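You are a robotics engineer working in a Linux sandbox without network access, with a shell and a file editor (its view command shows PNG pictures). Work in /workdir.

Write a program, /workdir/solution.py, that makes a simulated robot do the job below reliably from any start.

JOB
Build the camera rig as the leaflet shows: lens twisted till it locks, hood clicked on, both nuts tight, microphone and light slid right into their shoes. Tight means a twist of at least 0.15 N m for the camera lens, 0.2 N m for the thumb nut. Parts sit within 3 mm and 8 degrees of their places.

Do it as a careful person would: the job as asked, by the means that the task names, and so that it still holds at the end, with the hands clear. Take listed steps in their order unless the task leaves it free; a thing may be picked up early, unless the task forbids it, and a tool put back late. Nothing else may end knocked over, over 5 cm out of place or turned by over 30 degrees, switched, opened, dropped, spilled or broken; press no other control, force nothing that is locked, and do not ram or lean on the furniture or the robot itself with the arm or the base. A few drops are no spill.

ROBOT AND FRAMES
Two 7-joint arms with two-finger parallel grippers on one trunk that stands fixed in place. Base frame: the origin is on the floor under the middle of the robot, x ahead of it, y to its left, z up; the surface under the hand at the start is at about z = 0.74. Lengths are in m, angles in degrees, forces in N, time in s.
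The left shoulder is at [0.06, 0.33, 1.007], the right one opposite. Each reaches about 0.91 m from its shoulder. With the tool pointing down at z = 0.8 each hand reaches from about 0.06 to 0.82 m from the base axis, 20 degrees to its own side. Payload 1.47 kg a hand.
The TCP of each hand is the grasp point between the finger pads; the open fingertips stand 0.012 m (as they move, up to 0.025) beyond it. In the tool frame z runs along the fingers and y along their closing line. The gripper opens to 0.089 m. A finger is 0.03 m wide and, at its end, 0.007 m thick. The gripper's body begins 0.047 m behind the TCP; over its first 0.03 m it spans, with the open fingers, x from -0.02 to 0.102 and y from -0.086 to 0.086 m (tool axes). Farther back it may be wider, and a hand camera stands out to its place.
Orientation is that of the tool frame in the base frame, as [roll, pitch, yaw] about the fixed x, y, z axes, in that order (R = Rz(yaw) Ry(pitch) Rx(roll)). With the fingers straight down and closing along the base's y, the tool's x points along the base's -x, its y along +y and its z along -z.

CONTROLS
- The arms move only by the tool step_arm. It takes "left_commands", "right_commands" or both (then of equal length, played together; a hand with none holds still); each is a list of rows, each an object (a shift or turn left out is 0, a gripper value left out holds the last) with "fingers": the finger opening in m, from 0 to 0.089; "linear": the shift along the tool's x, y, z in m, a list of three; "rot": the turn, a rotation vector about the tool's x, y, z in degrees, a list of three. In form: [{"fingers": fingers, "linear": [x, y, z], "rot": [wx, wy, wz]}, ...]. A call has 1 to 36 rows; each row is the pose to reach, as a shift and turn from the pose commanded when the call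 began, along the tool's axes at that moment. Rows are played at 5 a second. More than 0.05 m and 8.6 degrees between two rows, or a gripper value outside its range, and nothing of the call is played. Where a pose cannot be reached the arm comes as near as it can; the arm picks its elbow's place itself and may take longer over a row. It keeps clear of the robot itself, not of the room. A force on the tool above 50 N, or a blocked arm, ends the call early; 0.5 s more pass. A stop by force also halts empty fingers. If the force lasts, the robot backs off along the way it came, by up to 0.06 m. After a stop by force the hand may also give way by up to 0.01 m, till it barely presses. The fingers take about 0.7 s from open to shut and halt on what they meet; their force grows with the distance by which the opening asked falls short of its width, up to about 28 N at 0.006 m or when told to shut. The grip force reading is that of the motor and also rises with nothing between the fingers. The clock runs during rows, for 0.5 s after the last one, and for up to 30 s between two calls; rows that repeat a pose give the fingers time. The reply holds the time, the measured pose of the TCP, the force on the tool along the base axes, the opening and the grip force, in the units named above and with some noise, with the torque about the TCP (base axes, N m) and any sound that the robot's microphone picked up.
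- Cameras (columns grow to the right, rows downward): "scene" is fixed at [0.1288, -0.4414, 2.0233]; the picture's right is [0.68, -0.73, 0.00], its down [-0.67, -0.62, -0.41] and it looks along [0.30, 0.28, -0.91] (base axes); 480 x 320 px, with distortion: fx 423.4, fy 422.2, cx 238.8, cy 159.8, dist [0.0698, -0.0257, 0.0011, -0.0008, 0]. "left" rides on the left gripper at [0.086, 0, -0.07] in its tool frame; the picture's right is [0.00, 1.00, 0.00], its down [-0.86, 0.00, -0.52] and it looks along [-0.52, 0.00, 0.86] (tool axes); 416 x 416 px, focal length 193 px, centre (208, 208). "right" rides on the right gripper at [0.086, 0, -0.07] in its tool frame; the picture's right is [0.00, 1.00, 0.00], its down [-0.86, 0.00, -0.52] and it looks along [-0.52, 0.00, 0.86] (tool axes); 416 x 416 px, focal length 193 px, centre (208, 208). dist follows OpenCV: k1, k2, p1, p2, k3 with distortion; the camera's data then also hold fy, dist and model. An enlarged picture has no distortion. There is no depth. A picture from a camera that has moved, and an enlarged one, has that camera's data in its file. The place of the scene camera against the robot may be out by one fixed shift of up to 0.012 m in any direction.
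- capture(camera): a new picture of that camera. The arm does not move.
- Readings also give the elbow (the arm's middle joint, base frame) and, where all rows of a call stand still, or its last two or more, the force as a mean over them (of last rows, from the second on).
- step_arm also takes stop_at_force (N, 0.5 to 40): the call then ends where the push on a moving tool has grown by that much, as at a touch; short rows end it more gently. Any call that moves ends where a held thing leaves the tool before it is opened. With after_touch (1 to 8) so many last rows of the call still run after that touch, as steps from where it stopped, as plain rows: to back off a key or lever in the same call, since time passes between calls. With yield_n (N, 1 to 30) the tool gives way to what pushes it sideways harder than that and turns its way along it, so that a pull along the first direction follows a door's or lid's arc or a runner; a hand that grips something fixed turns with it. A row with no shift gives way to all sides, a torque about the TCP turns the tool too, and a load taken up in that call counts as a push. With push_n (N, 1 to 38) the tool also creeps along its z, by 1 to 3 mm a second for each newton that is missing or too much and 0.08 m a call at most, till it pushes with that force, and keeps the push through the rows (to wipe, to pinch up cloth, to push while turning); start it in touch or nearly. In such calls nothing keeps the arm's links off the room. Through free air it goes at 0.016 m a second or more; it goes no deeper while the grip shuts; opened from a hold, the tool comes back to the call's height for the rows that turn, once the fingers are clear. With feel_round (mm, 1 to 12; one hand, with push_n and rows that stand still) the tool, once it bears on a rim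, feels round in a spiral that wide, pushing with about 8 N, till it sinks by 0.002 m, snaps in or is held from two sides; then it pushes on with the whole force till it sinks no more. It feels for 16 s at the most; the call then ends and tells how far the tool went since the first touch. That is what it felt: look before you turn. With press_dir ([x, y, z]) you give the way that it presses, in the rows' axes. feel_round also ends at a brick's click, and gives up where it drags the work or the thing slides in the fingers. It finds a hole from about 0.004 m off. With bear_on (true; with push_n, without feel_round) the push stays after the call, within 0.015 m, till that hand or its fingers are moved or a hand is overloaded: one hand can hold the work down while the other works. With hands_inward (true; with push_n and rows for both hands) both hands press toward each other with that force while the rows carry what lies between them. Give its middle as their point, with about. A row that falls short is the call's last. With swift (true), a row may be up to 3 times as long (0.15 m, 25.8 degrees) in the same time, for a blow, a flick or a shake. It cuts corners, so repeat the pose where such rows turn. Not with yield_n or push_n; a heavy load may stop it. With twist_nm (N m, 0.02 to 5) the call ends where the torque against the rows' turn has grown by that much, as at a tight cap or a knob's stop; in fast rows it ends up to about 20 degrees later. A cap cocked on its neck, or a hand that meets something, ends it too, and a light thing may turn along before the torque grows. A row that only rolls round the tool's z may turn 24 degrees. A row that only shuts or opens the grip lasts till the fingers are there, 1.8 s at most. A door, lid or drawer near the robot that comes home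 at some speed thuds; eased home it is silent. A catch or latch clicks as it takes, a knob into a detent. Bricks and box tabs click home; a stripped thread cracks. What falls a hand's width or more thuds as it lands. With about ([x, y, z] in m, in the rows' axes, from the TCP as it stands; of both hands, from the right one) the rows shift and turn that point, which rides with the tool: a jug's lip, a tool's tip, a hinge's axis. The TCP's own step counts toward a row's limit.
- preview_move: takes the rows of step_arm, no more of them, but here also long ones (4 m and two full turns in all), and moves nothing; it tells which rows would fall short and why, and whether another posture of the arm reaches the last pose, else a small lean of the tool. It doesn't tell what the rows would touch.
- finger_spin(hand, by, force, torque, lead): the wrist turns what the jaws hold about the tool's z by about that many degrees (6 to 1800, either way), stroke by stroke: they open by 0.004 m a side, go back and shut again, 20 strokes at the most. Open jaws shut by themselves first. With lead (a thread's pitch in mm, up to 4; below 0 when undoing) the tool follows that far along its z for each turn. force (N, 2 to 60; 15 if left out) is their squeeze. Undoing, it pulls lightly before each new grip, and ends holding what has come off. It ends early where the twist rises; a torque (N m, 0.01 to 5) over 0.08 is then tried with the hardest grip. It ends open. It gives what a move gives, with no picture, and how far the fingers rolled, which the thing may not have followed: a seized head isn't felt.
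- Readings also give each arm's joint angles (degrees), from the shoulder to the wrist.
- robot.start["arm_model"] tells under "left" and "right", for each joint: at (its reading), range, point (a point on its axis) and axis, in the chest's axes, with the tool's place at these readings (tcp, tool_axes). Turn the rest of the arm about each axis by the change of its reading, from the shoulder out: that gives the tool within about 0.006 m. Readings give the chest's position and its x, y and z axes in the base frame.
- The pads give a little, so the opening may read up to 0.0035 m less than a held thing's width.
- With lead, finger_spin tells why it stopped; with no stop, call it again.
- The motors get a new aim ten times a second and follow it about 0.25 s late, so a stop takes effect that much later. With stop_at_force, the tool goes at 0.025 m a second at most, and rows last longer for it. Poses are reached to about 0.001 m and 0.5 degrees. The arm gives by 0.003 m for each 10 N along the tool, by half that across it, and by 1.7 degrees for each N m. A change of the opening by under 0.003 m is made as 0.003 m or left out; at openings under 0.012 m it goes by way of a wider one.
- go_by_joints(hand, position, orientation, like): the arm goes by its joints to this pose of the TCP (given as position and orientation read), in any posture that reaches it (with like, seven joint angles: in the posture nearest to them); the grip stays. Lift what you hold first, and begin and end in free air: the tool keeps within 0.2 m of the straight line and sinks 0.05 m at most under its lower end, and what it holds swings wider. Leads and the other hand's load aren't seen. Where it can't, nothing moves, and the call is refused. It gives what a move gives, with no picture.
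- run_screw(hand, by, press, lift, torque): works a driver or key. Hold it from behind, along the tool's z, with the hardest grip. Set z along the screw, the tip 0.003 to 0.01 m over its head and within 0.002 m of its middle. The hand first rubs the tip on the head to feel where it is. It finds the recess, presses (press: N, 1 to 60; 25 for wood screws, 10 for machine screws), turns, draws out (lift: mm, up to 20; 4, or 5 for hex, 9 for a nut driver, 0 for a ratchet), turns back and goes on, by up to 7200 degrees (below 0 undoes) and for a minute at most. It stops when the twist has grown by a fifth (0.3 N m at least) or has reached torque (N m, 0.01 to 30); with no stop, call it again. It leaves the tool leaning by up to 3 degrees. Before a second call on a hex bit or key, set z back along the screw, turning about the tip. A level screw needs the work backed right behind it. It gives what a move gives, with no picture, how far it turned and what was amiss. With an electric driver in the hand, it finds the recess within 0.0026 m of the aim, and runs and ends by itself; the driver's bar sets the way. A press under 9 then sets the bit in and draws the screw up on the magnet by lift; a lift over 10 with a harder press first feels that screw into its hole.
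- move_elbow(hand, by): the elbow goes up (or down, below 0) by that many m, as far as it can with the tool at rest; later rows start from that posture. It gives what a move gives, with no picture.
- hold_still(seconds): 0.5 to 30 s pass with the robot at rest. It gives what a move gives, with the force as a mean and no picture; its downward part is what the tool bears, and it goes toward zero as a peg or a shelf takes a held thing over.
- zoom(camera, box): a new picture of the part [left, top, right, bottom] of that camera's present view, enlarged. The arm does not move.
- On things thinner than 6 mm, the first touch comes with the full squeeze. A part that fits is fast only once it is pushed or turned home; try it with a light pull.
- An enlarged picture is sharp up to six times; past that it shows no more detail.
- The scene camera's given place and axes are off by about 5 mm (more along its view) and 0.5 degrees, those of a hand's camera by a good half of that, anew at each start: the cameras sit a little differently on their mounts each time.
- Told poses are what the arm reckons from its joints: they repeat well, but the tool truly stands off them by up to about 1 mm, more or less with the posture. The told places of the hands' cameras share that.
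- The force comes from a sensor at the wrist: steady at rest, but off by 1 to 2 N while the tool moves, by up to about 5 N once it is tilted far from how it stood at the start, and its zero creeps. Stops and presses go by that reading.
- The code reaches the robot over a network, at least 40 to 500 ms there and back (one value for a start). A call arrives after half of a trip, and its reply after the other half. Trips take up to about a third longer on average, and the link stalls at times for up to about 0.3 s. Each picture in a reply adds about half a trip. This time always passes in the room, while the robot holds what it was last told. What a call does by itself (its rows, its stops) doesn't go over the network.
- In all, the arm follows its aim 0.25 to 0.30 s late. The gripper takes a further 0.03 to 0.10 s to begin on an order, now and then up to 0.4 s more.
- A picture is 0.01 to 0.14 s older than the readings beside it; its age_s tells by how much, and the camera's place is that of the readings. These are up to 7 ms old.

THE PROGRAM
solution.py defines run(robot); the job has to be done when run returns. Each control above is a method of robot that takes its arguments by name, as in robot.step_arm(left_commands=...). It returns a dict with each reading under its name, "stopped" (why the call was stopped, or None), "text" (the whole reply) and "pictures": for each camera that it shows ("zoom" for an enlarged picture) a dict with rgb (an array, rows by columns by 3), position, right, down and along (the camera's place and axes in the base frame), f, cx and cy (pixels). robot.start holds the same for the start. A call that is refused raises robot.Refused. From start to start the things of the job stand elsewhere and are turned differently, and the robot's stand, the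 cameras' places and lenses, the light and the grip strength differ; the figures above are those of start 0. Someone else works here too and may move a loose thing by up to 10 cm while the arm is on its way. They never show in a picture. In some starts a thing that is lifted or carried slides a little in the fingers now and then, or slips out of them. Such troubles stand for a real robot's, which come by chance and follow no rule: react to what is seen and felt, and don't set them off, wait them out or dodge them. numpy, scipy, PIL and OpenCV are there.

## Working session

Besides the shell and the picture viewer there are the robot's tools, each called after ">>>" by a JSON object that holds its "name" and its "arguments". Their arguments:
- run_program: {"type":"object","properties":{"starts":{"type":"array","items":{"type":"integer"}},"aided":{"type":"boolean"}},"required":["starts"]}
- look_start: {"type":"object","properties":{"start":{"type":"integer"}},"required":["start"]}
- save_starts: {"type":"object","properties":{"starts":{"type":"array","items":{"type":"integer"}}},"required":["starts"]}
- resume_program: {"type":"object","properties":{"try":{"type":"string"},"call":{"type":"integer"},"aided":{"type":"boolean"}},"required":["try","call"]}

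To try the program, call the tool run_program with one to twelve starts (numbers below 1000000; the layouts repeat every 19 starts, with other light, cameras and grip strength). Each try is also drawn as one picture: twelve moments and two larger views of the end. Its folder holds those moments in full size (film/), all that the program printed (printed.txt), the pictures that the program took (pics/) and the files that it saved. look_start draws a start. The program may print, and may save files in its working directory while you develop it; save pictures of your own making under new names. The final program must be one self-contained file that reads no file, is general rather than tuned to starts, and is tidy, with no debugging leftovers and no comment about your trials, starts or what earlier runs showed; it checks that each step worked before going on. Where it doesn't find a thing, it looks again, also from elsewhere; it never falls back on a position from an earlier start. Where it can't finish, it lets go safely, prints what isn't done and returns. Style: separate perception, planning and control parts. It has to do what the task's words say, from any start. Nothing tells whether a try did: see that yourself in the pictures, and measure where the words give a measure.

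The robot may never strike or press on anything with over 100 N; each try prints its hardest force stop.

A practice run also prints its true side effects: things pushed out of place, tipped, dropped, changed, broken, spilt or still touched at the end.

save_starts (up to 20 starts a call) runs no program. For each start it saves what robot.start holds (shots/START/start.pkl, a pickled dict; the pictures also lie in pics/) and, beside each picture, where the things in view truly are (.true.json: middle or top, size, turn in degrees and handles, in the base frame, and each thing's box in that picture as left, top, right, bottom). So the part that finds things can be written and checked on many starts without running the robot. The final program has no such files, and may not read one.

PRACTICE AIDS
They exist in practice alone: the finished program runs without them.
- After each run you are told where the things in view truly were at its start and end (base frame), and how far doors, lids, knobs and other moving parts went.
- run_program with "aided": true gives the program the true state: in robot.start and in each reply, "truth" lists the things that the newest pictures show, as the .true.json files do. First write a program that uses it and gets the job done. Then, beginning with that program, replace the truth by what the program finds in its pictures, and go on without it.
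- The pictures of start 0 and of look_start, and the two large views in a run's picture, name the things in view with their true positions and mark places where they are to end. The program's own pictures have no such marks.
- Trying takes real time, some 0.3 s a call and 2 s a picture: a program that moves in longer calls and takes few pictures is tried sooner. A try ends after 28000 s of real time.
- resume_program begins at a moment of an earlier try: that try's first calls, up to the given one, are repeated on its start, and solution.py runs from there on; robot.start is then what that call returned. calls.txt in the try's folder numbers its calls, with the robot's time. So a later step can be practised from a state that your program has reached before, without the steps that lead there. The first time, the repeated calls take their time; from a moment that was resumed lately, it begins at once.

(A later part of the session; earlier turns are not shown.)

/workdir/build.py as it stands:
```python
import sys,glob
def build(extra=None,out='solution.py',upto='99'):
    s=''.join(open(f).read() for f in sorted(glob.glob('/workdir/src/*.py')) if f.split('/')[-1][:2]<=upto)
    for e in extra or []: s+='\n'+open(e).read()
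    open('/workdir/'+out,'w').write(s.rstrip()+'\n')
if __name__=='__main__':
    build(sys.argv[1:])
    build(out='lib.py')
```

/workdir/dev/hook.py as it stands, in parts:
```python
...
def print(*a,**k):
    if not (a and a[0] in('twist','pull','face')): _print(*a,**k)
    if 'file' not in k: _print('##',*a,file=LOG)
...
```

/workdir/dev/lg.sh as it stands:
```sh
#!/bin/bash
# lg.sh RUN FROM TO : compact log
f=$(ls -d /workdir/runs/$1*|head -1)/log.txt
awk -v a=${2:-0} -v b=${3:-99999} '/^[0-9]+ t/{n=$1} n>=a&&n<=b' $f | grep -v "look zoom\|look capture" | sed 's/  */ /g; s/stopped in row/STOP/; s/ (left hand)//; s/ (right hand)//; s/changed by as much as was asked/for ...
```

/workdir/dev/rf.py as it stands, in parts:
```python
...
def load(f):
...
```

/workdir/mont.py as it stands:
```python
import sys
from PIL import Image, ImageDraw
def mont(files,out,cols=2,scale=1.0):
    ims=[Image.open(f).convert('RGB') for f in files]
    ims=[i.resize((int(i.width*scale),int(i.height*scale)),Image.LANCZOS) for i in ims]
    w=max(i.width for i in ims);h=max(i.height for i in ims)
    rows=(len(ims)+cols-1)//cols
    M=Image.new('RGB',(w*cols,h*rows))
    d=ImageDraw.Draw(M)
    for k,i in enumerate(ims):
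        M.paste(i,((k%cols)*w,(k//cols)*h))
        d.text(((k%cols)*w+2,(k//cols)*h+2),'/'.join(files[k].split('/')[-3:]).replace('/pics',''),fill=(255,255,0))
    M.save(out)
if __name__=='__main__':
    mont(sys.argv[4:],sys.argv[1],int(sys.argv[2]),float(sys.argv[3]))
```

```bash
cd /workdir && W=230 dev/lg.sh 038_start5 76 108;  W=210 dev/lg.sh 038_start8 393 440
```

```text
76 t152 enter>travel>rise l [ 745.3 64.8 1000.3] F[ 0. -0.3 0.4] g88.8 
77 t154 enter>travel>swing go_by_joints l [520.5 -35.3 999.6] F[ 0. -0.3 0.6] g88.8 
78 t158 pick>enter>glide l [521.2 -36.2 859. ] F[ 0.1 -0.7 0.4] g84.0 
 locate camera moved 0.9 mm 0.2 deg [0.95, 0.87] err[-0.4 0.5 -0.5]
80 t161 bring>pick>glide l [519.6 -35.6 813. ] F[ 0.4 -0.8 0.3] g84.0 
 locate camera moved 0.4 mm 0.0 deg [0.9, 0.83] err[-0.4 0.1 -0.6]
82 t165 pick>close_in>touch {'saf': 6} l [520.1 -36.5 773.2] F[-0.3 -0.3 0.2] g84.0 
83 t167 pick>grip>set_fingers l [520. -36.4 773.5] F[-0.08 -0.37 0.64] g66.0 
84 t169 bring>pick>glide l [519.9 -36.1 802.9] F[ 0. -0.3 -3. ] g66.0 
 low way [803, 803, 816, 830, 830] turn 100
 preview every row is in reach
86 t174 hand_over>carry>glide l [443.1 9.8 830. ] F[-0.21 -0.53 -3.27] g66.0 
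 locate_held camera moved 1.8 mm 0.2 deg [0.88] err[-0.2 1. -0.5]
88 t180 enter>travel>swing go_by_joints r [360.8 -86.4 999.7] F[-0.7 -0.8 0.3] g77.2 
89 t182 hand_over>enter>glide r [360.9 -87. 935.2] F[-0.6 -0.9 0.4] g58.4 
 locate_held camera moved 0.7 mm 0.1 deg [0.85] err[-0.6 0.9 -0.9]
92 t186 bring>hand_over>glide r [382.4 -38.7 881.2] F[-0.5 -1.3 0.7] g58.4 
93 t189 hand_over>close_in>touch {'saf': 6} r [395.5 -10. 850.5] F[-0.8 -1. 0.2] g58.4 
94 t191 hand_over>grip>set_fingers r [395.6 -10. 850.5] F[-0.86 -1.01 0.5 ] g44.0 
95 t193 bring>hand_over>set_fingers l [443.1 9.9 829.7] F[ 0.01 -0.59 -0.41] g79.6 
96 t196 hand_over>back_off>glide l [479. 87.1 914.4] F[-0.2 -0.6 0. ] g79.6 
 locate_held camera moved 2.2 mm 0.5 deg [0.75] err[-0.6 0. -0.9]
98 t199 park>travel>rise l [ 478.7 86.4 1000.5] F[-0.1 -0.7 0.2] g79.6 
99 t202 park>travel>swing go_by_joints l [ 330.4 420.2 1099.7] F[-0.2 -0.4 0.4] g79.6 
 low way [850, 850, 906, 962, 862] turn 119
 preview every row is in reach
101 t208 lined_up>carry>glide r [ 698.4 -124.8 925.2] F[-0.1 -0.9 -0.4] g0.0 STOP 23: the held thing left the tool ['heard: thud']
## camera: it slipped
102 t211 recover>rise r [ 698.3 -124.5 1000.2] F[-0.6 -0.7 0.4] g0.0 
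103 t215 park>travel>swing go_by_joints r [ 330.1 -420.4 1100.1] F[-0.4 -0.5 0.1] g0.0 
104 t218 scan>travel>swing go_by_joints l [515.6 34.3 999.2] F[ 0. -0.7 0.1] g79.6 
105 t219 find>scan>set_fingers l [ 516.3 34.9 1000. ] F[-0.07 -0.72 0.16] g87.6 
 STALE battery [-9.14 -0.49 -2.21] tilt 24
107 t222 scan>travel>swing go_by_joints l [691.9 34.9 999.3] F[ 0.1 -0.8 0.2] g87.6 
 locate_rig base moved 2.8 mm 1.1 deg [0.82] err[-0.3 -0.1 -1. ]
 misplacement right nut moved 0.1 mm 0.0 deg [np.float64(0.9), np.float64(0.7), np.float64(1.3)] err[-1.1 0.3 -1.7]
STATE 11 call 393
 plan microphone [('right', 'tilt 0', 'tcp', array([ 0. , -6. , 39.11]), 'gap 44'), ('right', 'tilt 0', 'tcp', array([ 0. , -6. , 39.11]), 'gap 35')] False
394 t1049 cpu6.6 park>travel>rise l [ 625.7 -57.9 1000.1] F[-1.7 0.3 -1.3] g87.6 
395 t1051 park>travel>swing go_by_joints l [ 330.1 420.5 1100.5] F[ 0.2 0.5 -0.4] g87.6 
396 t1053 enter>travel>rise r [ 597.4 -213.5 1000.1] F[ 0. 0.5 -0.1] g38.4 
397 t1059 enter>travel>swing go_by_joints r [411.2 61.8 999.3] F[0.4 0.5 0.4] g38.4 
398 t1061 pick>enter>glide r [411.5 61.6 863.4] F[0.3 0.3 0.6] g44.4 
 locate microphone moved 1.1 mm 0.2 deg [0.92, 0.38] err[ 0.1 0.3 -0.9]
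400 t1064 bring>pick>glide r [410.1 61.8 818.1] F[0.4 0.4 0.3] g44.4 
 locate microphone moved 0.4 mm 0.1 deg [0.93, 0.41] err[ 0.2 0.4 -1.3]
402 t1066 pick>close_in>touch {'saf': 6} r [410.3 62.2 777.7] F[0.1 0.4 0.3] g44.4 
403 t1068 pick>grip>set_fingers r [410.3 62.2 777.8] F[0.12 0.43 0.29] g25.6 
404 t1069 bring>pick>glide r [409.9 61.8 807.5] F[ 0.2 0.6 -0.2] g25.6 
 locate_held microphone moved 0.7 mm 0.2 deg [0.91] err[-0.1 0.3 -1.7]
 low way [808, 808, 865, 923, 903] turn 179
 preview right hand would fall short: row 2, 3, 4, 5, 6, 7 (row 2: joint 7 at its end (1 is at the shoulder); short by 0.011 m and 8.0 degrees; another posture
 low way [808, 808, 865, 923, 903] turn 179
 preview right hand would fall short: row 3, 4, 5, 6, 7 (row 3: joint 7 at its end (1 is at the shoulder); short by 0.048 m and 108.0 degrees; another posture 
 NO LOW WAY after 2
408 t1073 carry>travel>rise r [410. 62.1 999.6] F[0.2 1. 0.1] g25.6 
409 t1077 carry>travel>swing go_by_joints r [585. -54.8 999.5] F[ 0.3 0.3 -0.1] g25.6 
410 t1078 lined_up>carry>glide r [585.1 -55. 903. ] F[ 0.2 0.9 -0.7] g25.6 
411 t1081 enter>travel>swing go_by_joints l [ 621.3 96. 1000.4] F[-1.9 0. -0.7] g87.6 
412 t1082 post_watch>enter>glide l [620.6 96.4 980.3] F[-1.7 -0.1 -0.8] g87.6 
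 locate_rig base moved 0.6 mm 0.1 deg [0.85] err[-0.9 0.1 -0.7]
 locate_held microphone moved 0.4 mm 0.1 deg [0.84] err[-1.4 0.7 -1.8]
415 t1087 cpu3.8 slide_in>lined_up>glide r [585.1 -54.8 903. ] F[ 0.1 0.6 -0.1] g25.6 
416 t1090 slide_in>lined_up>touch {'saf': 4} r [585.2 -54.7 877.9] F[ 0.2 0.6 -0.2] g25.6 
 locate_rig base moved 0.3 mm 0.1 deg [0.85] err[-0.7 0.1 -0.8]
 locate_held microphone moved 0.3 mm 0.2 deg [0.82] err[-1. 1.1 -1.8]
419 t1094 cpu3.8 slide_in>lined_up>settle r [585.2 -54.6 878.1] F[ 0.1 0.4 -0.1] g25.6 
420 t1096 slide_in>lined_up>settle r [585.2 -54.7 878.9] F[-0.2 0.5 -0.3] g25.6 
421 t1096 slide_in>lined_up>settle r [584.9 -55.3 878.7] F[ 0.1 1.1 -0.4] g25.6 
422 t1098 slide_in>settle r [585.2 -54.8 877.4] F[-0.1 0.7 -0.2] g25.6 
423 t1098 slide_in>settle r [586.4 -55. 877.1] F[ 0.1 0.5 -0.2] g25.6 
424 t1100 slide_in>settle r [586.1 -55. 878.6] F[-0.1 0.5 -0.5] g25.6 
425 t1101 slide_in>touch {'saf': 2} r [585.5 -54.9 874.7] F[0.2 0.7 0.1] g25.6 STOP 4: force 
426 t1102 slide_in>nudge r [585.4 -54.9 874.7] F[-0.12 0.56 0.26] g25.6 
427 t1104 slide_in>touch {'saf': 5} r [589.3 -55.1 874.5] F[-0.8 0.5 0.7] g25.6 STOP 4: force 
428 t1106 slide_in>shove>nudge r [589.4 -55. 874.5] F[-2.91 0.08 2.6 ] g25.6 
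429 t1107 slide_in>shove>nudge r [589.5 -54.8 874.5] F[-4.73 -0.12 3.35] g25.6 
430 t1109 slide_in>relax>nudge r [589. -56. 875.5] F[-0.38 0.56 -0.4 ] g25.6 
431 t1110 slide_in>touch {'saf': 6} r [585.9 -55.3 874.5] F[0.2 0.5 0.7] g25.6 
432 t1111 slide_in>settle r [585.3 -57.2 876.4] F[ 0. 0.8 -0.5] g25.6 
433 t1112 slide_in>settle r [585.5 -57.5 877.6] F[ 0.2 0.9 -0.3] g25.6 
434 t1113 slide_in>settle r [585.6 -56.2 878.4] F[ 0.4 0.9 -0.5] g25.6 
435 t1115 slide_in>touch {'saf': 2} r [586.2 -56.3 874.4] F[-0.1 0.5 1. ] g25.6 STOP 4: force 
436 t1116 slide_in>nudge r [586.2 -57. 874.4] F[-0.09 0.87 1.75] g25.6 
437 t1118 slide_in>touch {'saf': 5} r [588.9 -57.2 874.4] F[-0.5 0.8 0.8] g25.6 STOP 4: force 
438 t1119 slide_in>shove>nudge r [589. -57.2 874.4] F[-2.76 0.35 2.64] g25.6 
439 t1121 slide_in>shove>nudge r [589.1 -57. 874.4] F[-4.43 0.2 3.33] g25.6 
440 t1122 slide_in>shove>nudge r [589.3 -56.9 874.5] F[-6.26 -0.02 3.97] g25.6 
```

View /workdir/runs/038_start1/film.png

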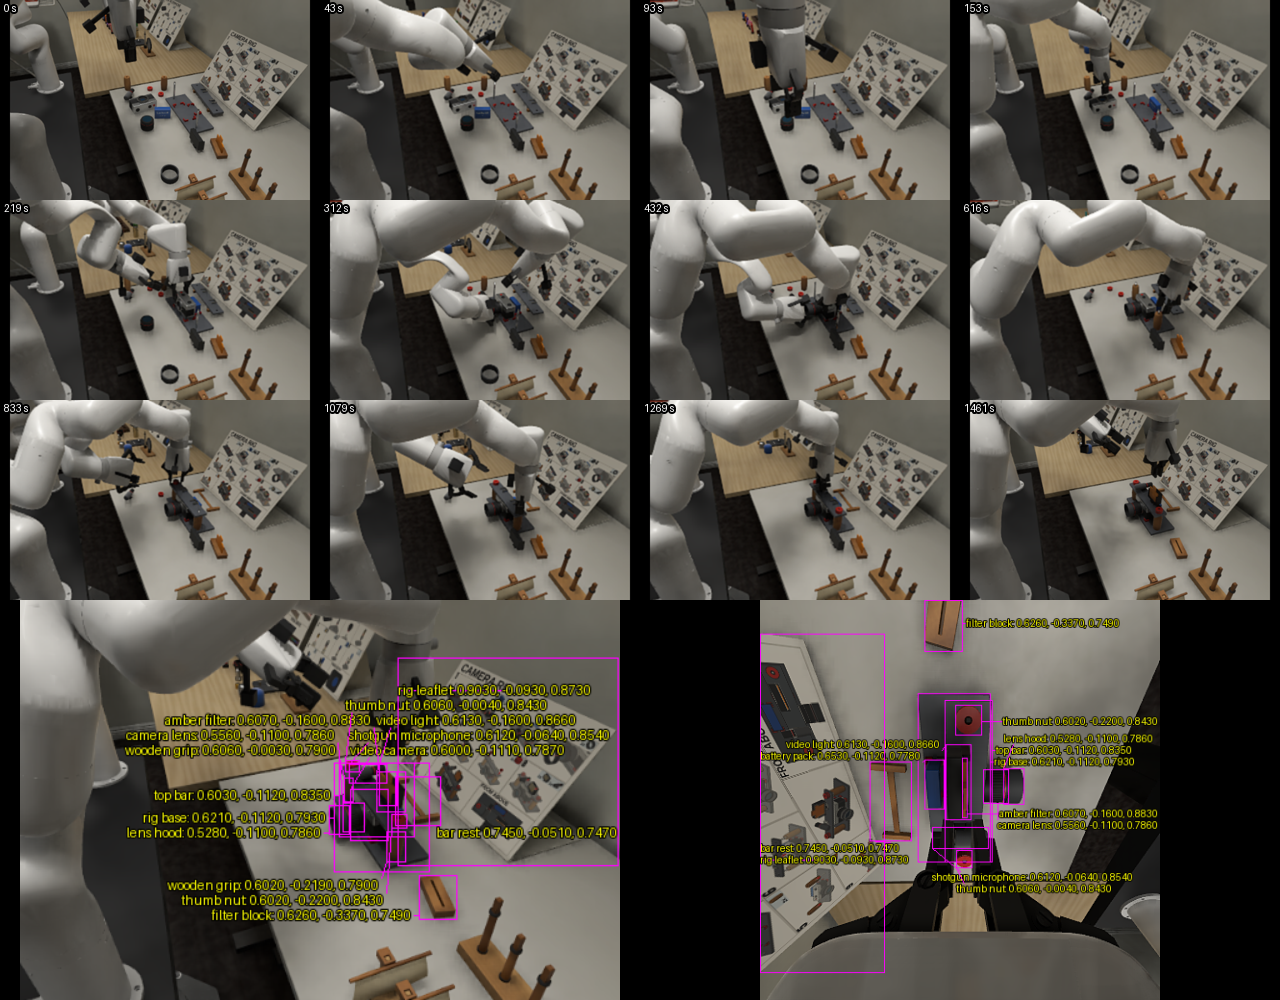

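```bash
cd /workdir && W=170 dev/lg.sh 038_start1 407 506 | grep "slide_in\|locate_held\|plan\|mispl\|shove\|relax" | grep -v settle; echo; W=170 dev/lg.sh 038_start7 416 500 | grep "slide_in\|locate_held\|plan\|mispl\|shove" | grep -v settle | head -40; cat dev/mo.py
```

```text
 misplacement right nut moved 0.2 mm 0.1 deg [np.float64(0.83), np.float64(0.7), np.float64(1.0)] err[-1. 1.1 -0.6]
 plan microphone [('right', 'tilt 0', 'tcp', array([ 0. , -6. , 39.11]), 'gap 44'), ('right', 'tilt 0', 'tcp', array([ 0. , -6. , 39.11]), 'gap 35')] False
 locate_held microphone moved 1.7 mm 0.2 deg [0.94] err[0.2 0.7 0.5]
 locate_held microphone moved 0.2 mm 0.1 deg [0.82] err[0.6 0.6 1. ]
426 t1233 cpu5.0 slide_in>lined_up>glide r [582.7 -61.4 905.8] F[ 0.3 -0.9 -0.9] g25.5 
427 t1235 slide_in>lined_up>touch {'saf': 4} r [583. -62.2 881.2] F[ 0.2 -0.6 -0.8] g25.5 
 locate_held microphone moved 0.4 mm 0.5 deg [0.8] err[0.2 0. 1. ]
436 t1250 slide_in>touch {'saf': 2} r [584.3 -61.8 876.7] F[ 0.4 -0.9 -0.3] g25.5 STOP 4: force 
437 t1252 slide_in>nudge r [584.3 -61.8 876.7] F[ 0.22 -0.85 -0.54] g25.5 
438 t1254 slide_in>touch {'saf': 5} r [591.5 -63.4 876.6] F[-0.6 -2.6 -0.1] g25.5 STOP 7: force 
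439 t1256 slide_in>shove>nudge r [591.8 -63.4 876.5] F[-1.45 -3.64 1.29] g25.5 
440 t1258 slide_in>shove>nudge r [593.8 -63.4 876.5] F[-1.65 -4.33 1.52] g25.5 
441 t1260 slide_in>shove>nudge r [594.1 -63.4 876.5] F[-1.86 -3.83 1.51] g25.5 
442 t1262 slide_in>shove>nudge r [596.2 -63.4 876.4] F[-1.62 -4.34 1.57] g25.5 
443 t1264 slide_in>shove>nudge r [596.7 -63.4 876.4] F[-1.82 -3.84 1.52] g25.5 
444 t1266 slide_in>shove>nudge r [597.1 -63.4 876.7] F[-1.77 -3.78 1.45] g25.5 
445 t1268 slide_in>shove>nudge r [598.8 -63.4 876.6] F[-1.61 -3.51 1.24] g25.5 
446 t1270 slide_in>shove>nudge r [599.3 -63.3 876.6] F[-1.71 -3.64 1.26] g25.5 
447 t1271 slide_in>shove>nudge r [601. -63.5 876.7] F[-1.53 -3.61 0.97] g25.5 
448 t1273 slide_in>shove>nudge r [601.5 -63.5 876.7] F[-1.54 -3.67 0.92] g25.5 
449 t1275 slide_in>shove>nudge r [602.5 -63.5 876.5] F[-1.62 -3.71 0.92] g25.5 
450 t1277 slide_in>shove>nudge r [603.2 -63.6 876.5] F[-1.7 -3.7 1.19] g25.5 
451 t1279 slide_in>shove>nudge r [604.6 -63.5 876.6] F[-1.6 -3.53 1.51] g25.5 
452 t1281 slide_in>shove>nudge r [604.8 -63.5 876.6] F[-1.69 -3.67 1.69] g25.5 
453 t1282 slide_in>relax>nudge r [604.9 -63.6 876.7] F[ 0.11 -1.84 -0.46] g25.5 
454 t1285 slide_in>touch {'saf': 6} r [583.6 -61.2 876.5] F[ 0.9 -0.1 1.6] g25.5 
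458 t1290 slide_in>touch {'saf': 2} r [583.5 -64.3 876.5] F[ 0.2 -0.7 -0.3] g25.5 STOP 4: force 
459 t1292 slide_in>nudge r [583.6 -64.3 876.6] F[ 0.23 -0.83 -0.6 ] g25.5 
460 t1296 slide_in>touch {'saf': 5} r [607.4 -64.4 876.5] F[-0.6 -0.5 -0.8] g25.5 STOP 15: force 
461 t1298 slide_in>shove>nudge r [607.5 -64.3 876.5] F[-2.74 -0.97 1.19] g25.5 
462 t1300 slide_in>shove>nudge r [607.7 -64. 876.5] F[-6.06 -2.13 2.18] g25.5 
463 t1302 slide_in>relax>nudge r [607.2 -64.4 876.8] F[ 0.61 1.28 -2.45] g25.5 
464 t1303 slide_in>let_go>set_fingers r [607.1 -65.2 877.5] F[ 0.23 -0.24 -1.13] g34.0 
 misplacement microphone moved 0.0 mm 0.0 deg [np.float64(0.86), np.float64(0.5), np.float64(0.5)] err[0.3 0.6 0.7]
 plan light [('right', 'tilt 0', 'tcp', array([ 0. , 3.6 , 62.95]), 'gap 34'), ('right', 'tilt 0', 'tcp', array([ 0. , 3.6 , 62.95]), 'gap 25')] False
 locate_held light moved 1.9 mm 0.2 deg [0.74] err[ 0.7 1.4 -0.6]
 locate_held light moved 1.9 mm 0.4 deg [0.62] err[-0.3 0.9 2. ]
487 t1361 cpu7.0 slide_in>lined_up>glide r [ 594. -159.2 928. ] F[ 0.4 -0.7 -1.5] g16.0 
488 t1363 slide_in>lined_up>touch {'saf': 4} r [ 594.1 -158.5 903.4] F[ 0.4 -0.6 -1.5] g16.0 
 locate_held light moved 0.9 mm 0.7 deg [0.69] err[0.5 0.4 0.6]
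495 t1377 slide_in>touch {'saf': 2} r [ 594.3 -159. 898.8] F[ 0.5 -0.6 -0.7] g16.0 STOP 4: force 
496 t1378 slide_in>nudge r [ 594.3 -159. 898.8] F[ 0.3 -0.63 -0.73] g16.0 
497 t1382 slide_in>touch {'saf': 5} r [ 618.4 -160.2 898.7] F[-0.8 -2.8 -1.1] g16.0 STOP 15: force 
498 t1384 slide_in>shove>nudge r [ 618.8 -160.1 898.7] F[-3.39 -3.21 1.43] g16.0 
499 t1386 slide_in>shove>nudge r [ 618.9 -160.1 898.7] F[-3.82 -3.25 1.65] g16.0 
500 t1388 slide_in>shove>nudge r [ 619.4 -159.8 898.8] F[-6.85 -4.44 3.4 ] g16.0 
501 t1390 slide_in>relax>nudge r [ 618.2 -160.6 898.9] F[ 0.44 0.29 -4.71] g16.0 
502 t1392 slide_in>relax>nudge r [ 618.4 -160.8 898.9] F[-0.31 -0.3 -2.19] g16.0 
503 t1393 slide_in>let_go>set_fingers r [ 618.4 -160.8 899. ] F[ 0.28 -0.46 -1.07] g25.2 
 misplacement light moved 0.1 mm 0.1 deg [np.float64(0.73), np.float64(0.8), np.float64(1.6)] err[-0.2 1.6 0.6]
 plan filter [('right', 'tilt 2', 'tcp', array([ 0. , 0. , 70.97]), 'gap 21'), ('right', 'tilt 0', 'tcp', array([ 0. , 0. , 70.97]), 'gap 12')] False

 misplacement right nut moved 0.1 mm 0.1 deg [np.float64(0.82), np.float64(0.2), np.float64(0.4)] err[-0.2 0.3 -1.5]
 plan microphone [('right', 'tilt 0', 'tcp', array([ 0. , -6. , 39.11]), 'gap 44'), ('right', 'tilt 0', 'tcp', array([ 0. , -6. , 39.11]), 'gap 35')] False
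 locate_held microphone moved 0.5 mm 0.3 deg [0.98] err[-0.1 -0.3 -1.4]
 locate_held microphone moved 8.2 mm 1.6 deg [0.86] err[ 0.8 0.1 -1.4]
439 t1247 cpu6.0 slide_in>lined_up>glide r [597. -76.5 906.5] F[ 0.2 0.1 -0.9] g25.7 
440 t1250 slide_in>lined_up>touch {'saf': 4} r [596.7 -76. 881.4] F[ 0.6 0.3 -0.7] g25.7 
 locate_held microphone moved 0.2 mm 0.0 deg [0.86] err[ 0.5 0.5 -1.9]
449 t1266 slide_in>touch {'saf': 2} r [597.3 -76. 878.8] F[ 0.2 -0.1 -0.4] g25.7 STOP 3: force 
450 t1268 slide_in>nudge r [597.4 -75.9 878.9] F[ 0.45 -0.03 -0.66] g25.7 
451 t1269 slide_in>touch {'saf': 5} r [599.8 -75.9 878.8] F[-0.4 0. -0.1] g25.7 STOP 4: force 
452 t1271 slide_in>shove>nudge r [599.9 -75.8 878.8] F[-2.42 -0.37 1.69] g25.7 
453 t1273 slide_in>shove>nudge r [600.1 -75.7 878.9] F[-4.33 -0.54 2.33] g25.7 
454 t1275 slide_in>relax>nudge r [599.9 -76.8 879.7] F[ 0.27 0.09 -0.9 ] g25.7 
455 t1276 slide_in>touch {'saf': 6} r [597.8 -76. 878.8] F[0.8 0. 0. ] g25.7 
459 t1282 slide_in>touch {'saf': 2} r [597.1 -78.1 878.9] F[ 0.8 0.2 -0.5] g25.7 STOP 4: force 
460 t1284 slide_in>nudge r [597.1 -78.1 878.9] F[ 0.5 0.01 -0.45] g25.7 
461 t1285 slide_in>touch {'saf': 5} r [600.3 -77.4 879. ] F[0.3 0.3 0. ] g25.7 STOP 3: force 
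462 t1287 slide_in>shove>nudge r [600.4 -77.3 879. ] F[-2.32 -0.24 1.76] g25.7 
463 t1289 slide_in>shove>nudge r [600.6 -77.2 879. ] F[-4.54 -0.46 2.38] g25.7 
464 t1291 slide_in>relax>nudge r [600.1 -78.2 879.8] F[ 0.27 0.35 -0.76] g25.7 
465 t1292 slide_in>touch {'saf': 6} r [597.5 -77.3 878.8] F[0.9 0.2 0.8] g25.7 
469 t1297 slide_in>touch {'saf': 2} r [597.2 -73.6 878.8] F[ 0.5 0.3 -0.4] g25.7 STOP 3: force 
470 t1299 slide_in>nudge r [597.3 -73.5 878.8] F[ 0.5 0.16 -0.54] g25.7 
471 t1301 slide_in>touch {'saf': 5} r [603. -72.1 878.9] F[ 0.3 2.2 -0.8] g25.7 STOP 6: force 
472 t1303 slide_in>shove>nudge r [603.2 -72.3 879. ] F[-1.87 3.1 0.05] g25.7 
473 t1305 slide_in>shove>nudge r [603.5 -72.2 878.9] F[-2.73 2.74 1.45] g25.7 
474 t1307 slide_in>shove>nudge r [603.7 -72.2 878.8] F[-3.82 2.87 0.75] g25.7 
475 t1309 slide_in>relax>nudge r [603.5 -72.1 878.8] F[-1.88 1.94 0.28] g25.7 
476 t1311 slide_in>relax>nudge r [603. -72.1 879.4] F[-0.36 1.42 -1.7 ] g25.7 
477 t1312 slide_in>touch {'saf': 6} r [598.7 -74.2 879.1] F[ 0.3 0.2 -0.3] g25.7 
478 t1314 slide_in>lined_up>touch {'saf': 8} r [597.6 -76.7 906.9] F[ 0.5 0.3 -1.2] g25.7 
 plan microphone [('right', 'tilt 1', 'tcp', array([ -0.61, -12.52, 42.45]), 'gap 35')] False
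 locate_held microphone moved 0.4 mm 0.3 deg [0.93] err[-0.1 0.4 -1.6]
 locate_held microphone moved 0.3 mm 0.2 deg [0.89] err[-0.2 1.2 -1.6]
489 t1338 cpu5.1 slide_in>lined_up>glide r [597.3 -76.3 906.9] F[ 0.2 0.2 -1.3] g25.7 
490 t1341 slide_in>lined_up>touch {'saf': 4} r [597.8 -76.2 882.3] F[ 0.4 0. -0.9] g25.7 
 locate_held microphone moved 0.2 mm 0.4 deg [0.86] err[ 0.4 0.3 -1.5]
499 t1357 slide_in>touch {'saf': 2} r [598. -76.2 878.9] F[ 0.1 0.2 -0.2] g25.7 STOP 4: force 
500 t1359 slide_in>nudge r [598.1 -76.2 878.9] F[ 0.43 0.28 -0.34] g25.7 
import sys,glob,cv2,numpy as np
# montage: run prefix, then call numbers or patterns
d=sorted(glob.glob('/workdir/runs/%s*'%sys.argv[1]))[0]
fs=[]
for p in sys.argv[2:]:
    f=sorted(glob.glob(d+'/ov/%s*'%p)) if not p.startswith(('film','pics')) else sorted(glob.glob(d+'/'+p+'*.png'))
    fs+=f[-1:]
ims=[]
for f in fs:
    im=cv2.imread(f); s=480/im.shape[0]; im=cv2.resize(im,None,fx=s,fy=s,interpolation=cv2.INTER_AREA)
    cv2.putText(im,f.split('/')[-1][:-4],(4,14),0,0.45,(0,255,255),1); ims.append(im)
rows=[];cur=[]
for im in ims:
    if sum(i.shape[1] for i in cur)+im.shape[1]>1450 and cur: rows.append(cur);cur=[]
    cur.append(im)
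rows.append(cur)
W=max(sum(i.shape[1] for i in r) for r in rows)
out=np.vstack([np.pad(np.hstack(r),((0,0),(0,W-sum(i.shape[1] for i in r)),(0,0))) for r in rows])
cv2.imwrite('/workdir/pics/m.png',out)
```

```bash
cd /workdir && ls runs/038_start7/ov | sed -n '/^44/p' ; ls runs/038_start7/pics | sed -n '/^44/p' ; python3 dev/mo.py 038_start7 442_locate_held && cp pics/m.png pics/m1.png; python3 dev/mo.py 038_start8 418_locate_held; python3 mont.py pics/m2.png 1 1.3 pics/m1.png pics/m.png
```

```text
442_locate_held_microphone.jpg
440_zoom.json
440_zoom.png
445_zoom.json
445_zoom.png
446_zoom.json
446_zoom.png
449_zoom.json
449_zoom.png
```

View /workdir/pics/m2.png

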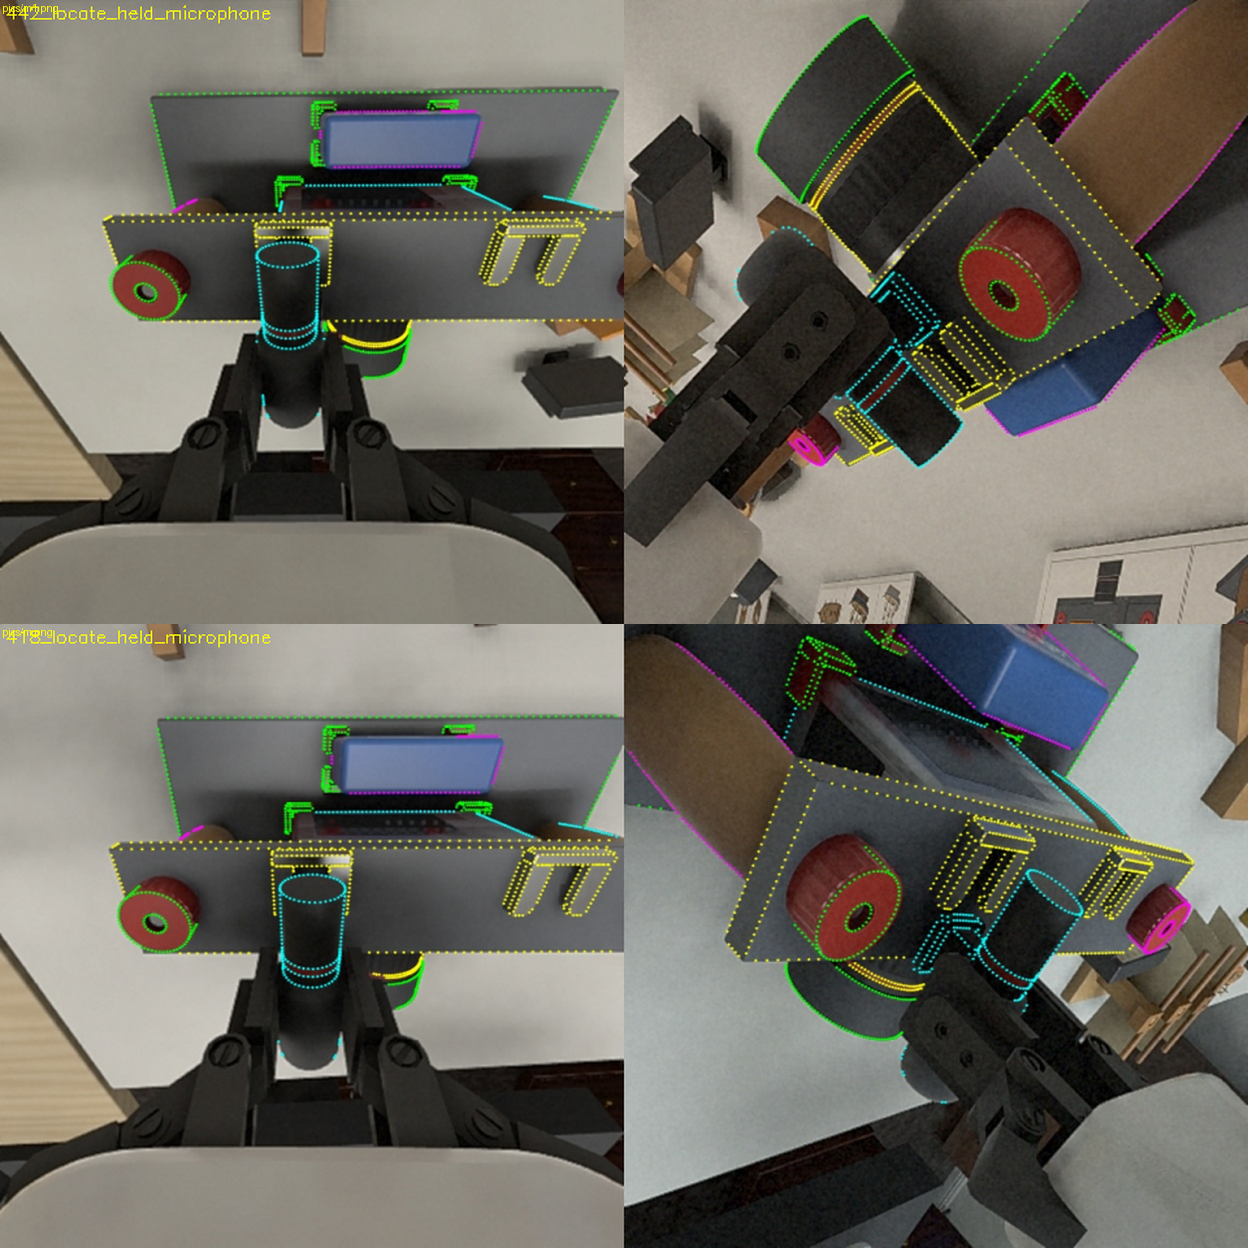

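```bash
cd /workdir && cat dev/rf.py; python3 - <<'E'
import pickle,cv2,numpy as np
ims=[]
for r,c,box in (('038_start7',442,(130,110,260,240)),('038_start8',418,(170,120,300,250))):
    d=pickle.load(open(f'/workdir/runs/{r}/fit/{c}_locate_held.pkl','rb'))
    im=cv2.imdecode(d['views'][1][0],1)
    print([t for t in d['truth'] if t[0]=='microphone'])
    x0,y0,x1,y1=box
    im=im[y0:y1,x0:x1]; im=(255*np.clip(im/120.,0,1)**0.6).astype(np.uint8)
    ims.append(cv2.resize(im,None,fx=5,fy=5,interpolation=cv2.INTER_CUBIC))
cv2.imwrite('pics/m.png',np.hstack(ims)[...,::-1])
E
```

```text
# replay fits offline: rf.py RUN [pattern]
import sys,glob,pickle,time
sys.path.insert(0,'/workdir')
from build import build; build(out='lib.py')
from lib import *
np.set_printoptions(precision=1,suppress=True,linewidth=200)
W=World(); E=Eyes.__new__(Eyes); E.world=W
def load(f):
    d=pickle.load(open(f,'rb'))
    for h,v in zip(W.hands,d['hands']): h.pose,h.gap,h.mount,h.flaw=v
    H={h.name:h for h in W.hands}
    for n,(c,l,fo,w) in d['things'].items():
        t=W.things[n]; t.carrier=W.things.get(c) or H.get(c); t.local,t.found,t.width=l,fo,w
        if t.fitted: t.local=t.seat
    views=[]
    for png,told,f,c,hn in d['views']:
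        pic=dict(rgb=cv2.imdecode(png,1),f=f,cx=c[0]+0.5,cy=c[1]+0.5,right=told[:3,0],down=told[:3,1],along=told[:3,2],position=told[:3,3])
        views.append(View(pic,H[hn],[(gripper_shape(round(h.gap,3)),h.pose) for h in W.hands]))
    return d,views
def err(t,d):
    c=[(np.linalg.norm(np.array(u['centre'])-t.middle()),u) for k,u in d['truth'] if k==t.name.split()[-1]]
    return ((t.middle()-min(c,key=lambda c:c[0])[1]['centre'])*1000) if c else np.full(3,np.nan)
_t=Eyes.track
def tr(self,*a):
    r=_t(self,*a); self.sup.append(round(float(r),2)); return r
Eyes.track=tr
if __name__=='__main__':
  rng=np.random.default_rng(0)
  for run in sys.argv[1].split(','):
    for f in sorted(glob.glob('/workdir/runs/%s*/fit/*%s*.pkl'%(run,sys.argv[2] if len(sys.argv)>2 else ''))):
        d,views=load(f); name=d['name']
        if name=='misplacement': continue
        t=W.base if name=='locate_rig' else W.things[d['thing']]
        def go():
            E.sup=[]
            return E.locate_rig(views) if name=='locate_rig' else getattr(E,name)(views,t)
        t0=time.time(); b=t.pose; go(); good=t.pose; dd=difference(b,good)
        out='%s %s %s sup%s moved %.1f/%.1f err%s %.1fs'%(run,f.split('/')[-1][:-4],t.name,E.sup,dd[0]*1000,dd[1],err(t,d),time.time()-t0)
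        if len(sys.argv)>3:
            res=[]
            for k in range(int(sys.argv[3])):
                fr=Freedom.held(t) if name=='locate_held' else Freedom.resting(t)
                v=np.zeros(6); v[fr.plane]=rng.uniform(-1,1,3)*(0.008,0.008,np.radians(12 if name=='locate_held' else 3))
                t.put(fr.axes@small_motion(v)@inverse(fr.axes)@good,t.carrier); go()
                res.append('%.1f/%.0f(%.2f)'%(1000*np.linalg.norm(t.middle()-apply(good,t.kind.middle)),angle_between(t.pose[:3,2],good[:3,2]) if t.kind.round else difference(t.pose,good)[1],max(E.sup)))
                t.put(good,t.carrier)
            out+=' | '+' '.join(res)
        print(out)
[('microphone', {'name': 'shotgun microphone', 'centre': [0.609, -0.076, 0.859], 'size': [0.026, 0.078, 0.036], 'yaw': -92.0, 'tilt': 8, 'foot_top_z': [0.839, 0.879]})]
[('microphone', {'name': 'shotgun microphone', 'centre': [0.591, -0.056, 0.859], 'size': [0.026, 0.078, 0.036], 'yaw': -95.0, 'tilt': 7, 'foot_top_z': [0.839, 0.879]})]
```

View /workdir/pics/m.png

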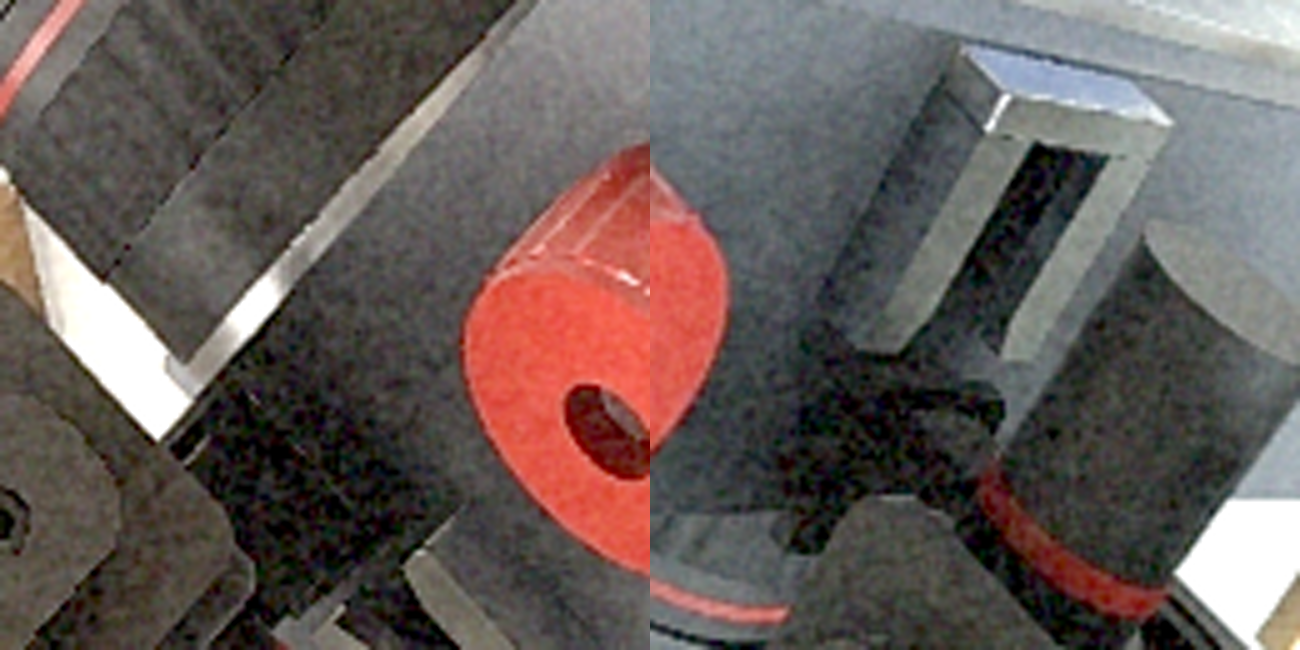

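```bash
cd /workdir && cat > dev/tt.py <<'E'
# tt.py RUN THING : truth tilt vs believed, over the fits
import sys,glob,pickle,numpy as np
sys.argv=sys.argv; 
for r in sys.argv[1].split(','):
  for f in sorted(glob.glob(f'/workdir/runs/{r}/fit/*.pkl')):
    d=pickle.load(open(f,'rb'))
    if sys.argv[2] not in d['thing']: continue
    c,l,_,_=d['things'][d['thing']]
    P={'left':d['hands'][0][0],'right':d['hands'][1][0]}.get(c,np.eye(4))@l
    print(r,f.split('/')[-1][:-4],c,'believed tilt %.1f'%np.degrees(np.arccos(P[2,2])),[(t['tilt'],t['yaw'],t['centre']) for k,t in d['truth'] if k==sys.argv[2]])
E
python3 dev/tt.py 038_start7,038_start8,038_start1 microphone | cut -c1-150 | awk 'NR<8||/start8/&&c++<6||/start1/'; python3 dev/tt.py 038_start1 light; python3 dev/tt.py 038_start1 filter;  W=170 dev/lg.sh 038_start7 416 436 | grep "pick\|locate"; W=170 dev/lg.sh 038_start1 407 420 | grep "pick\|locate"
```

```text
038_start7 423_locate None believed tilt 0.0 [(0, 97.0, [0.397, 0.086, 0.758])]
038_start7 425_locate None believed tilt 0.1 [(0, 97.0, [0.397, 0.086, 0.758])]
038_start7 429_locate_held right believed tilt 0.1 [(0, 97.0, [0.397, 0.087, 0.788])]
038_start7 438_locate_held right believed tilt 0.6 [(9, -92.0, [0.616, -0.076, 0.88])]
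038_start7 442_locate_held right believed tilt 0.3 [(8, -92.0, [0.609, -0.076, 0.859])]
038_start7 481_locate_held right believed tilt 0.4 [(9, -92.0, [0.61, -0.077, 0.978])]
038_start7 488_locate_held right believed tilt 0.3 [(8, -92.0, [0.61, -0.077, 0.884])]
038_start8 399_locate None believed tilt 0.0 [(0, 85.0, [0.404, 0.062, 0.758])]
038_start8 401_locate None believed tilt 0.0 [(0, 85.0, [0.404, 0.062, 0.758])]
038_start8 405_locate_held right believed tilt 0.1 [(0, 85.0, [0.404, 0.062, 0.788])]
038_start8 414_locate_held right believed tilt 0.6 [(7, -95.0, [0.591, -0.056, 0.884])]
038_start8 418_locate_held right believed tilt 0.7 [(7, -95.0, [0.591, -0.056, 0.859])]
038_start8 457_locate_held right believed tilt 0.6 [(7, -95.0, [0.591, -0.056, 0.981])]
038_start1 413_locate None believed tilt 0.0 [(0, -40.0, [0.409, 0.097, 0.758])]
038_start1 415_locate None believed tilt 0.0 [(0, -40.0, [0.409, 0.097, 0.758])]
038_start1 419_locate_held right believed tilt 0.3 [(0, -40.0, [0.41, 0.097, 0.788])]
038_start1 425_locate_held right believed tilt 0.9 [(1, -91.0, [0.588, -0.062, 0.884])]
038_start1 429_locate_held right believed tilt 0.9 [(1, -91.0, [0.589, -0.062, 0.859])]
038_start1 467_misplacement bar believed tilt 0.0 [(0, -91.0, [0.612, -0.064, 0.854])]
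038_start1 473_locate None believed tilt 0.0 [(0, 88.0, [0.56, -0.292, 0.77])]
038_start1 475_locate None believed tilt 0.0 [(0, 88.0, [0.56, -0.292, 0.77])]
038_start1 479_locate_held right believed tilt 0.3 [(1, 88.0, [0.561, -0.292, 0.8])]
038_start1 486_locate_held right believed tilt 0.4 [(0, -91.0, [0.591, -0.16, 0.896])]
038_start1 490_locate_held right believed tilt 0.2 [(0, -91.0, [0.59, -0.158, 0.871])]
038_start1 506_misplacement bar believed tilt 0.0 [(0, -91.0, [0.613, -0.16, 0.866])]
038_start1 511_locate None believed tilt 2.1 [(2, -105.0, [0.627, -0.337, 0.774])]
038_start1 513_locate None believed tilt 2.8 [(2, -105.0, [0.627, -0.337, 0.774])]
038_start1 517_locate_held right believed tilt 2.7 [(3, -104.0, [0.627, -0.337, 0.804])]
038_start1 523_locate_held right believed tilt 0.1 [(1, -91.0, [0.604, -0.159, 0.954])]
038_start1 527_locate_held right believed tilt 0.3 [(1, -91.0, [0.605, -0.16, 0.929])]
038_start1 537_misplacement light believed tilt 0.0 [(0, -91.0, [0.607, -0.16, 0.883])]
 locate_rig base moved 0.6 mm 0.0 deg [0.83] err[-0.4 0.7 -1. ]
422 t1212 pick>enter>glide r [403.9 87.1 863.3] F[ 0.3 0. -0.3] g44.4 
 locate microphone moved 2.3 mm 0.1 deg [0.94, 0.29] err[-0.7 -0.1 -1. ]
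424 t1215 bring>pick>glide r [402. 86.6 817.8] F[ 0.3 0.1 -0.5] g44.4 
 locate microphone moved 0.5 mm 0.0 deg [0.93, 0.35] err[-0.3 0.3 -1.1]
426 t1219 pick>close_in>touch {'saf': 6} r [402.6 86.6 777.9] F[ 0.7 0. -0.4] g44.4 
427 t1220 pick>grip>set_fingers r [402.6 86.6 778.2] F[ 0.43 -0.05 -0.35] g25.7 
428 t1222 bring>pick>glide r [402.9 86.6 807.6] F[ 0.5 0. -0.7] g25.7 
 locate_held microphone moved 0.5 mm 0.3 deg [0.98] err[-0.1 -0.3 -1.4]
 locate_rig base moved 0.4 mm 0.3 deg [0.77] err[0.3 1. 1.1]
412 t1204 pick>enter>glide r [405.7 93. 863.9] F[ 0.6 -0.5 -0.5] g44.5 
 locate microphone moved 1.0 mm 0.8 deg [0.91, 0.44] err[1. 1.2 0.2]
414 t1208 bring>pick>glide r [406.2 93.3 819.2] F[ 0.3 -0.6 -0.6] g44.5 
 locate microphone moved 0.5 mm 0.0 deg [0.86, 0.43] err[0.8 1.2 0.7]
416 t1211 pick>close_in>touch {'saf': 6} r [405.8 93.4 780.2] F[ 0.6 -0.7 -0.6] g44.5 
417 t1213 pick>grip>set_fingers r [405.9 93.4 780.4] F[ 0.56 -0.58 -0.44] g25.5 
418 t1215 bring>pick>glide r [405.8 93.2 810.2] F[ 0.4 -0.5 -1.1] g25.5 
 locate_held microphone moved 1.7 mm 0.2 deg [0.94] err[0.2 0.7 0.5]
```

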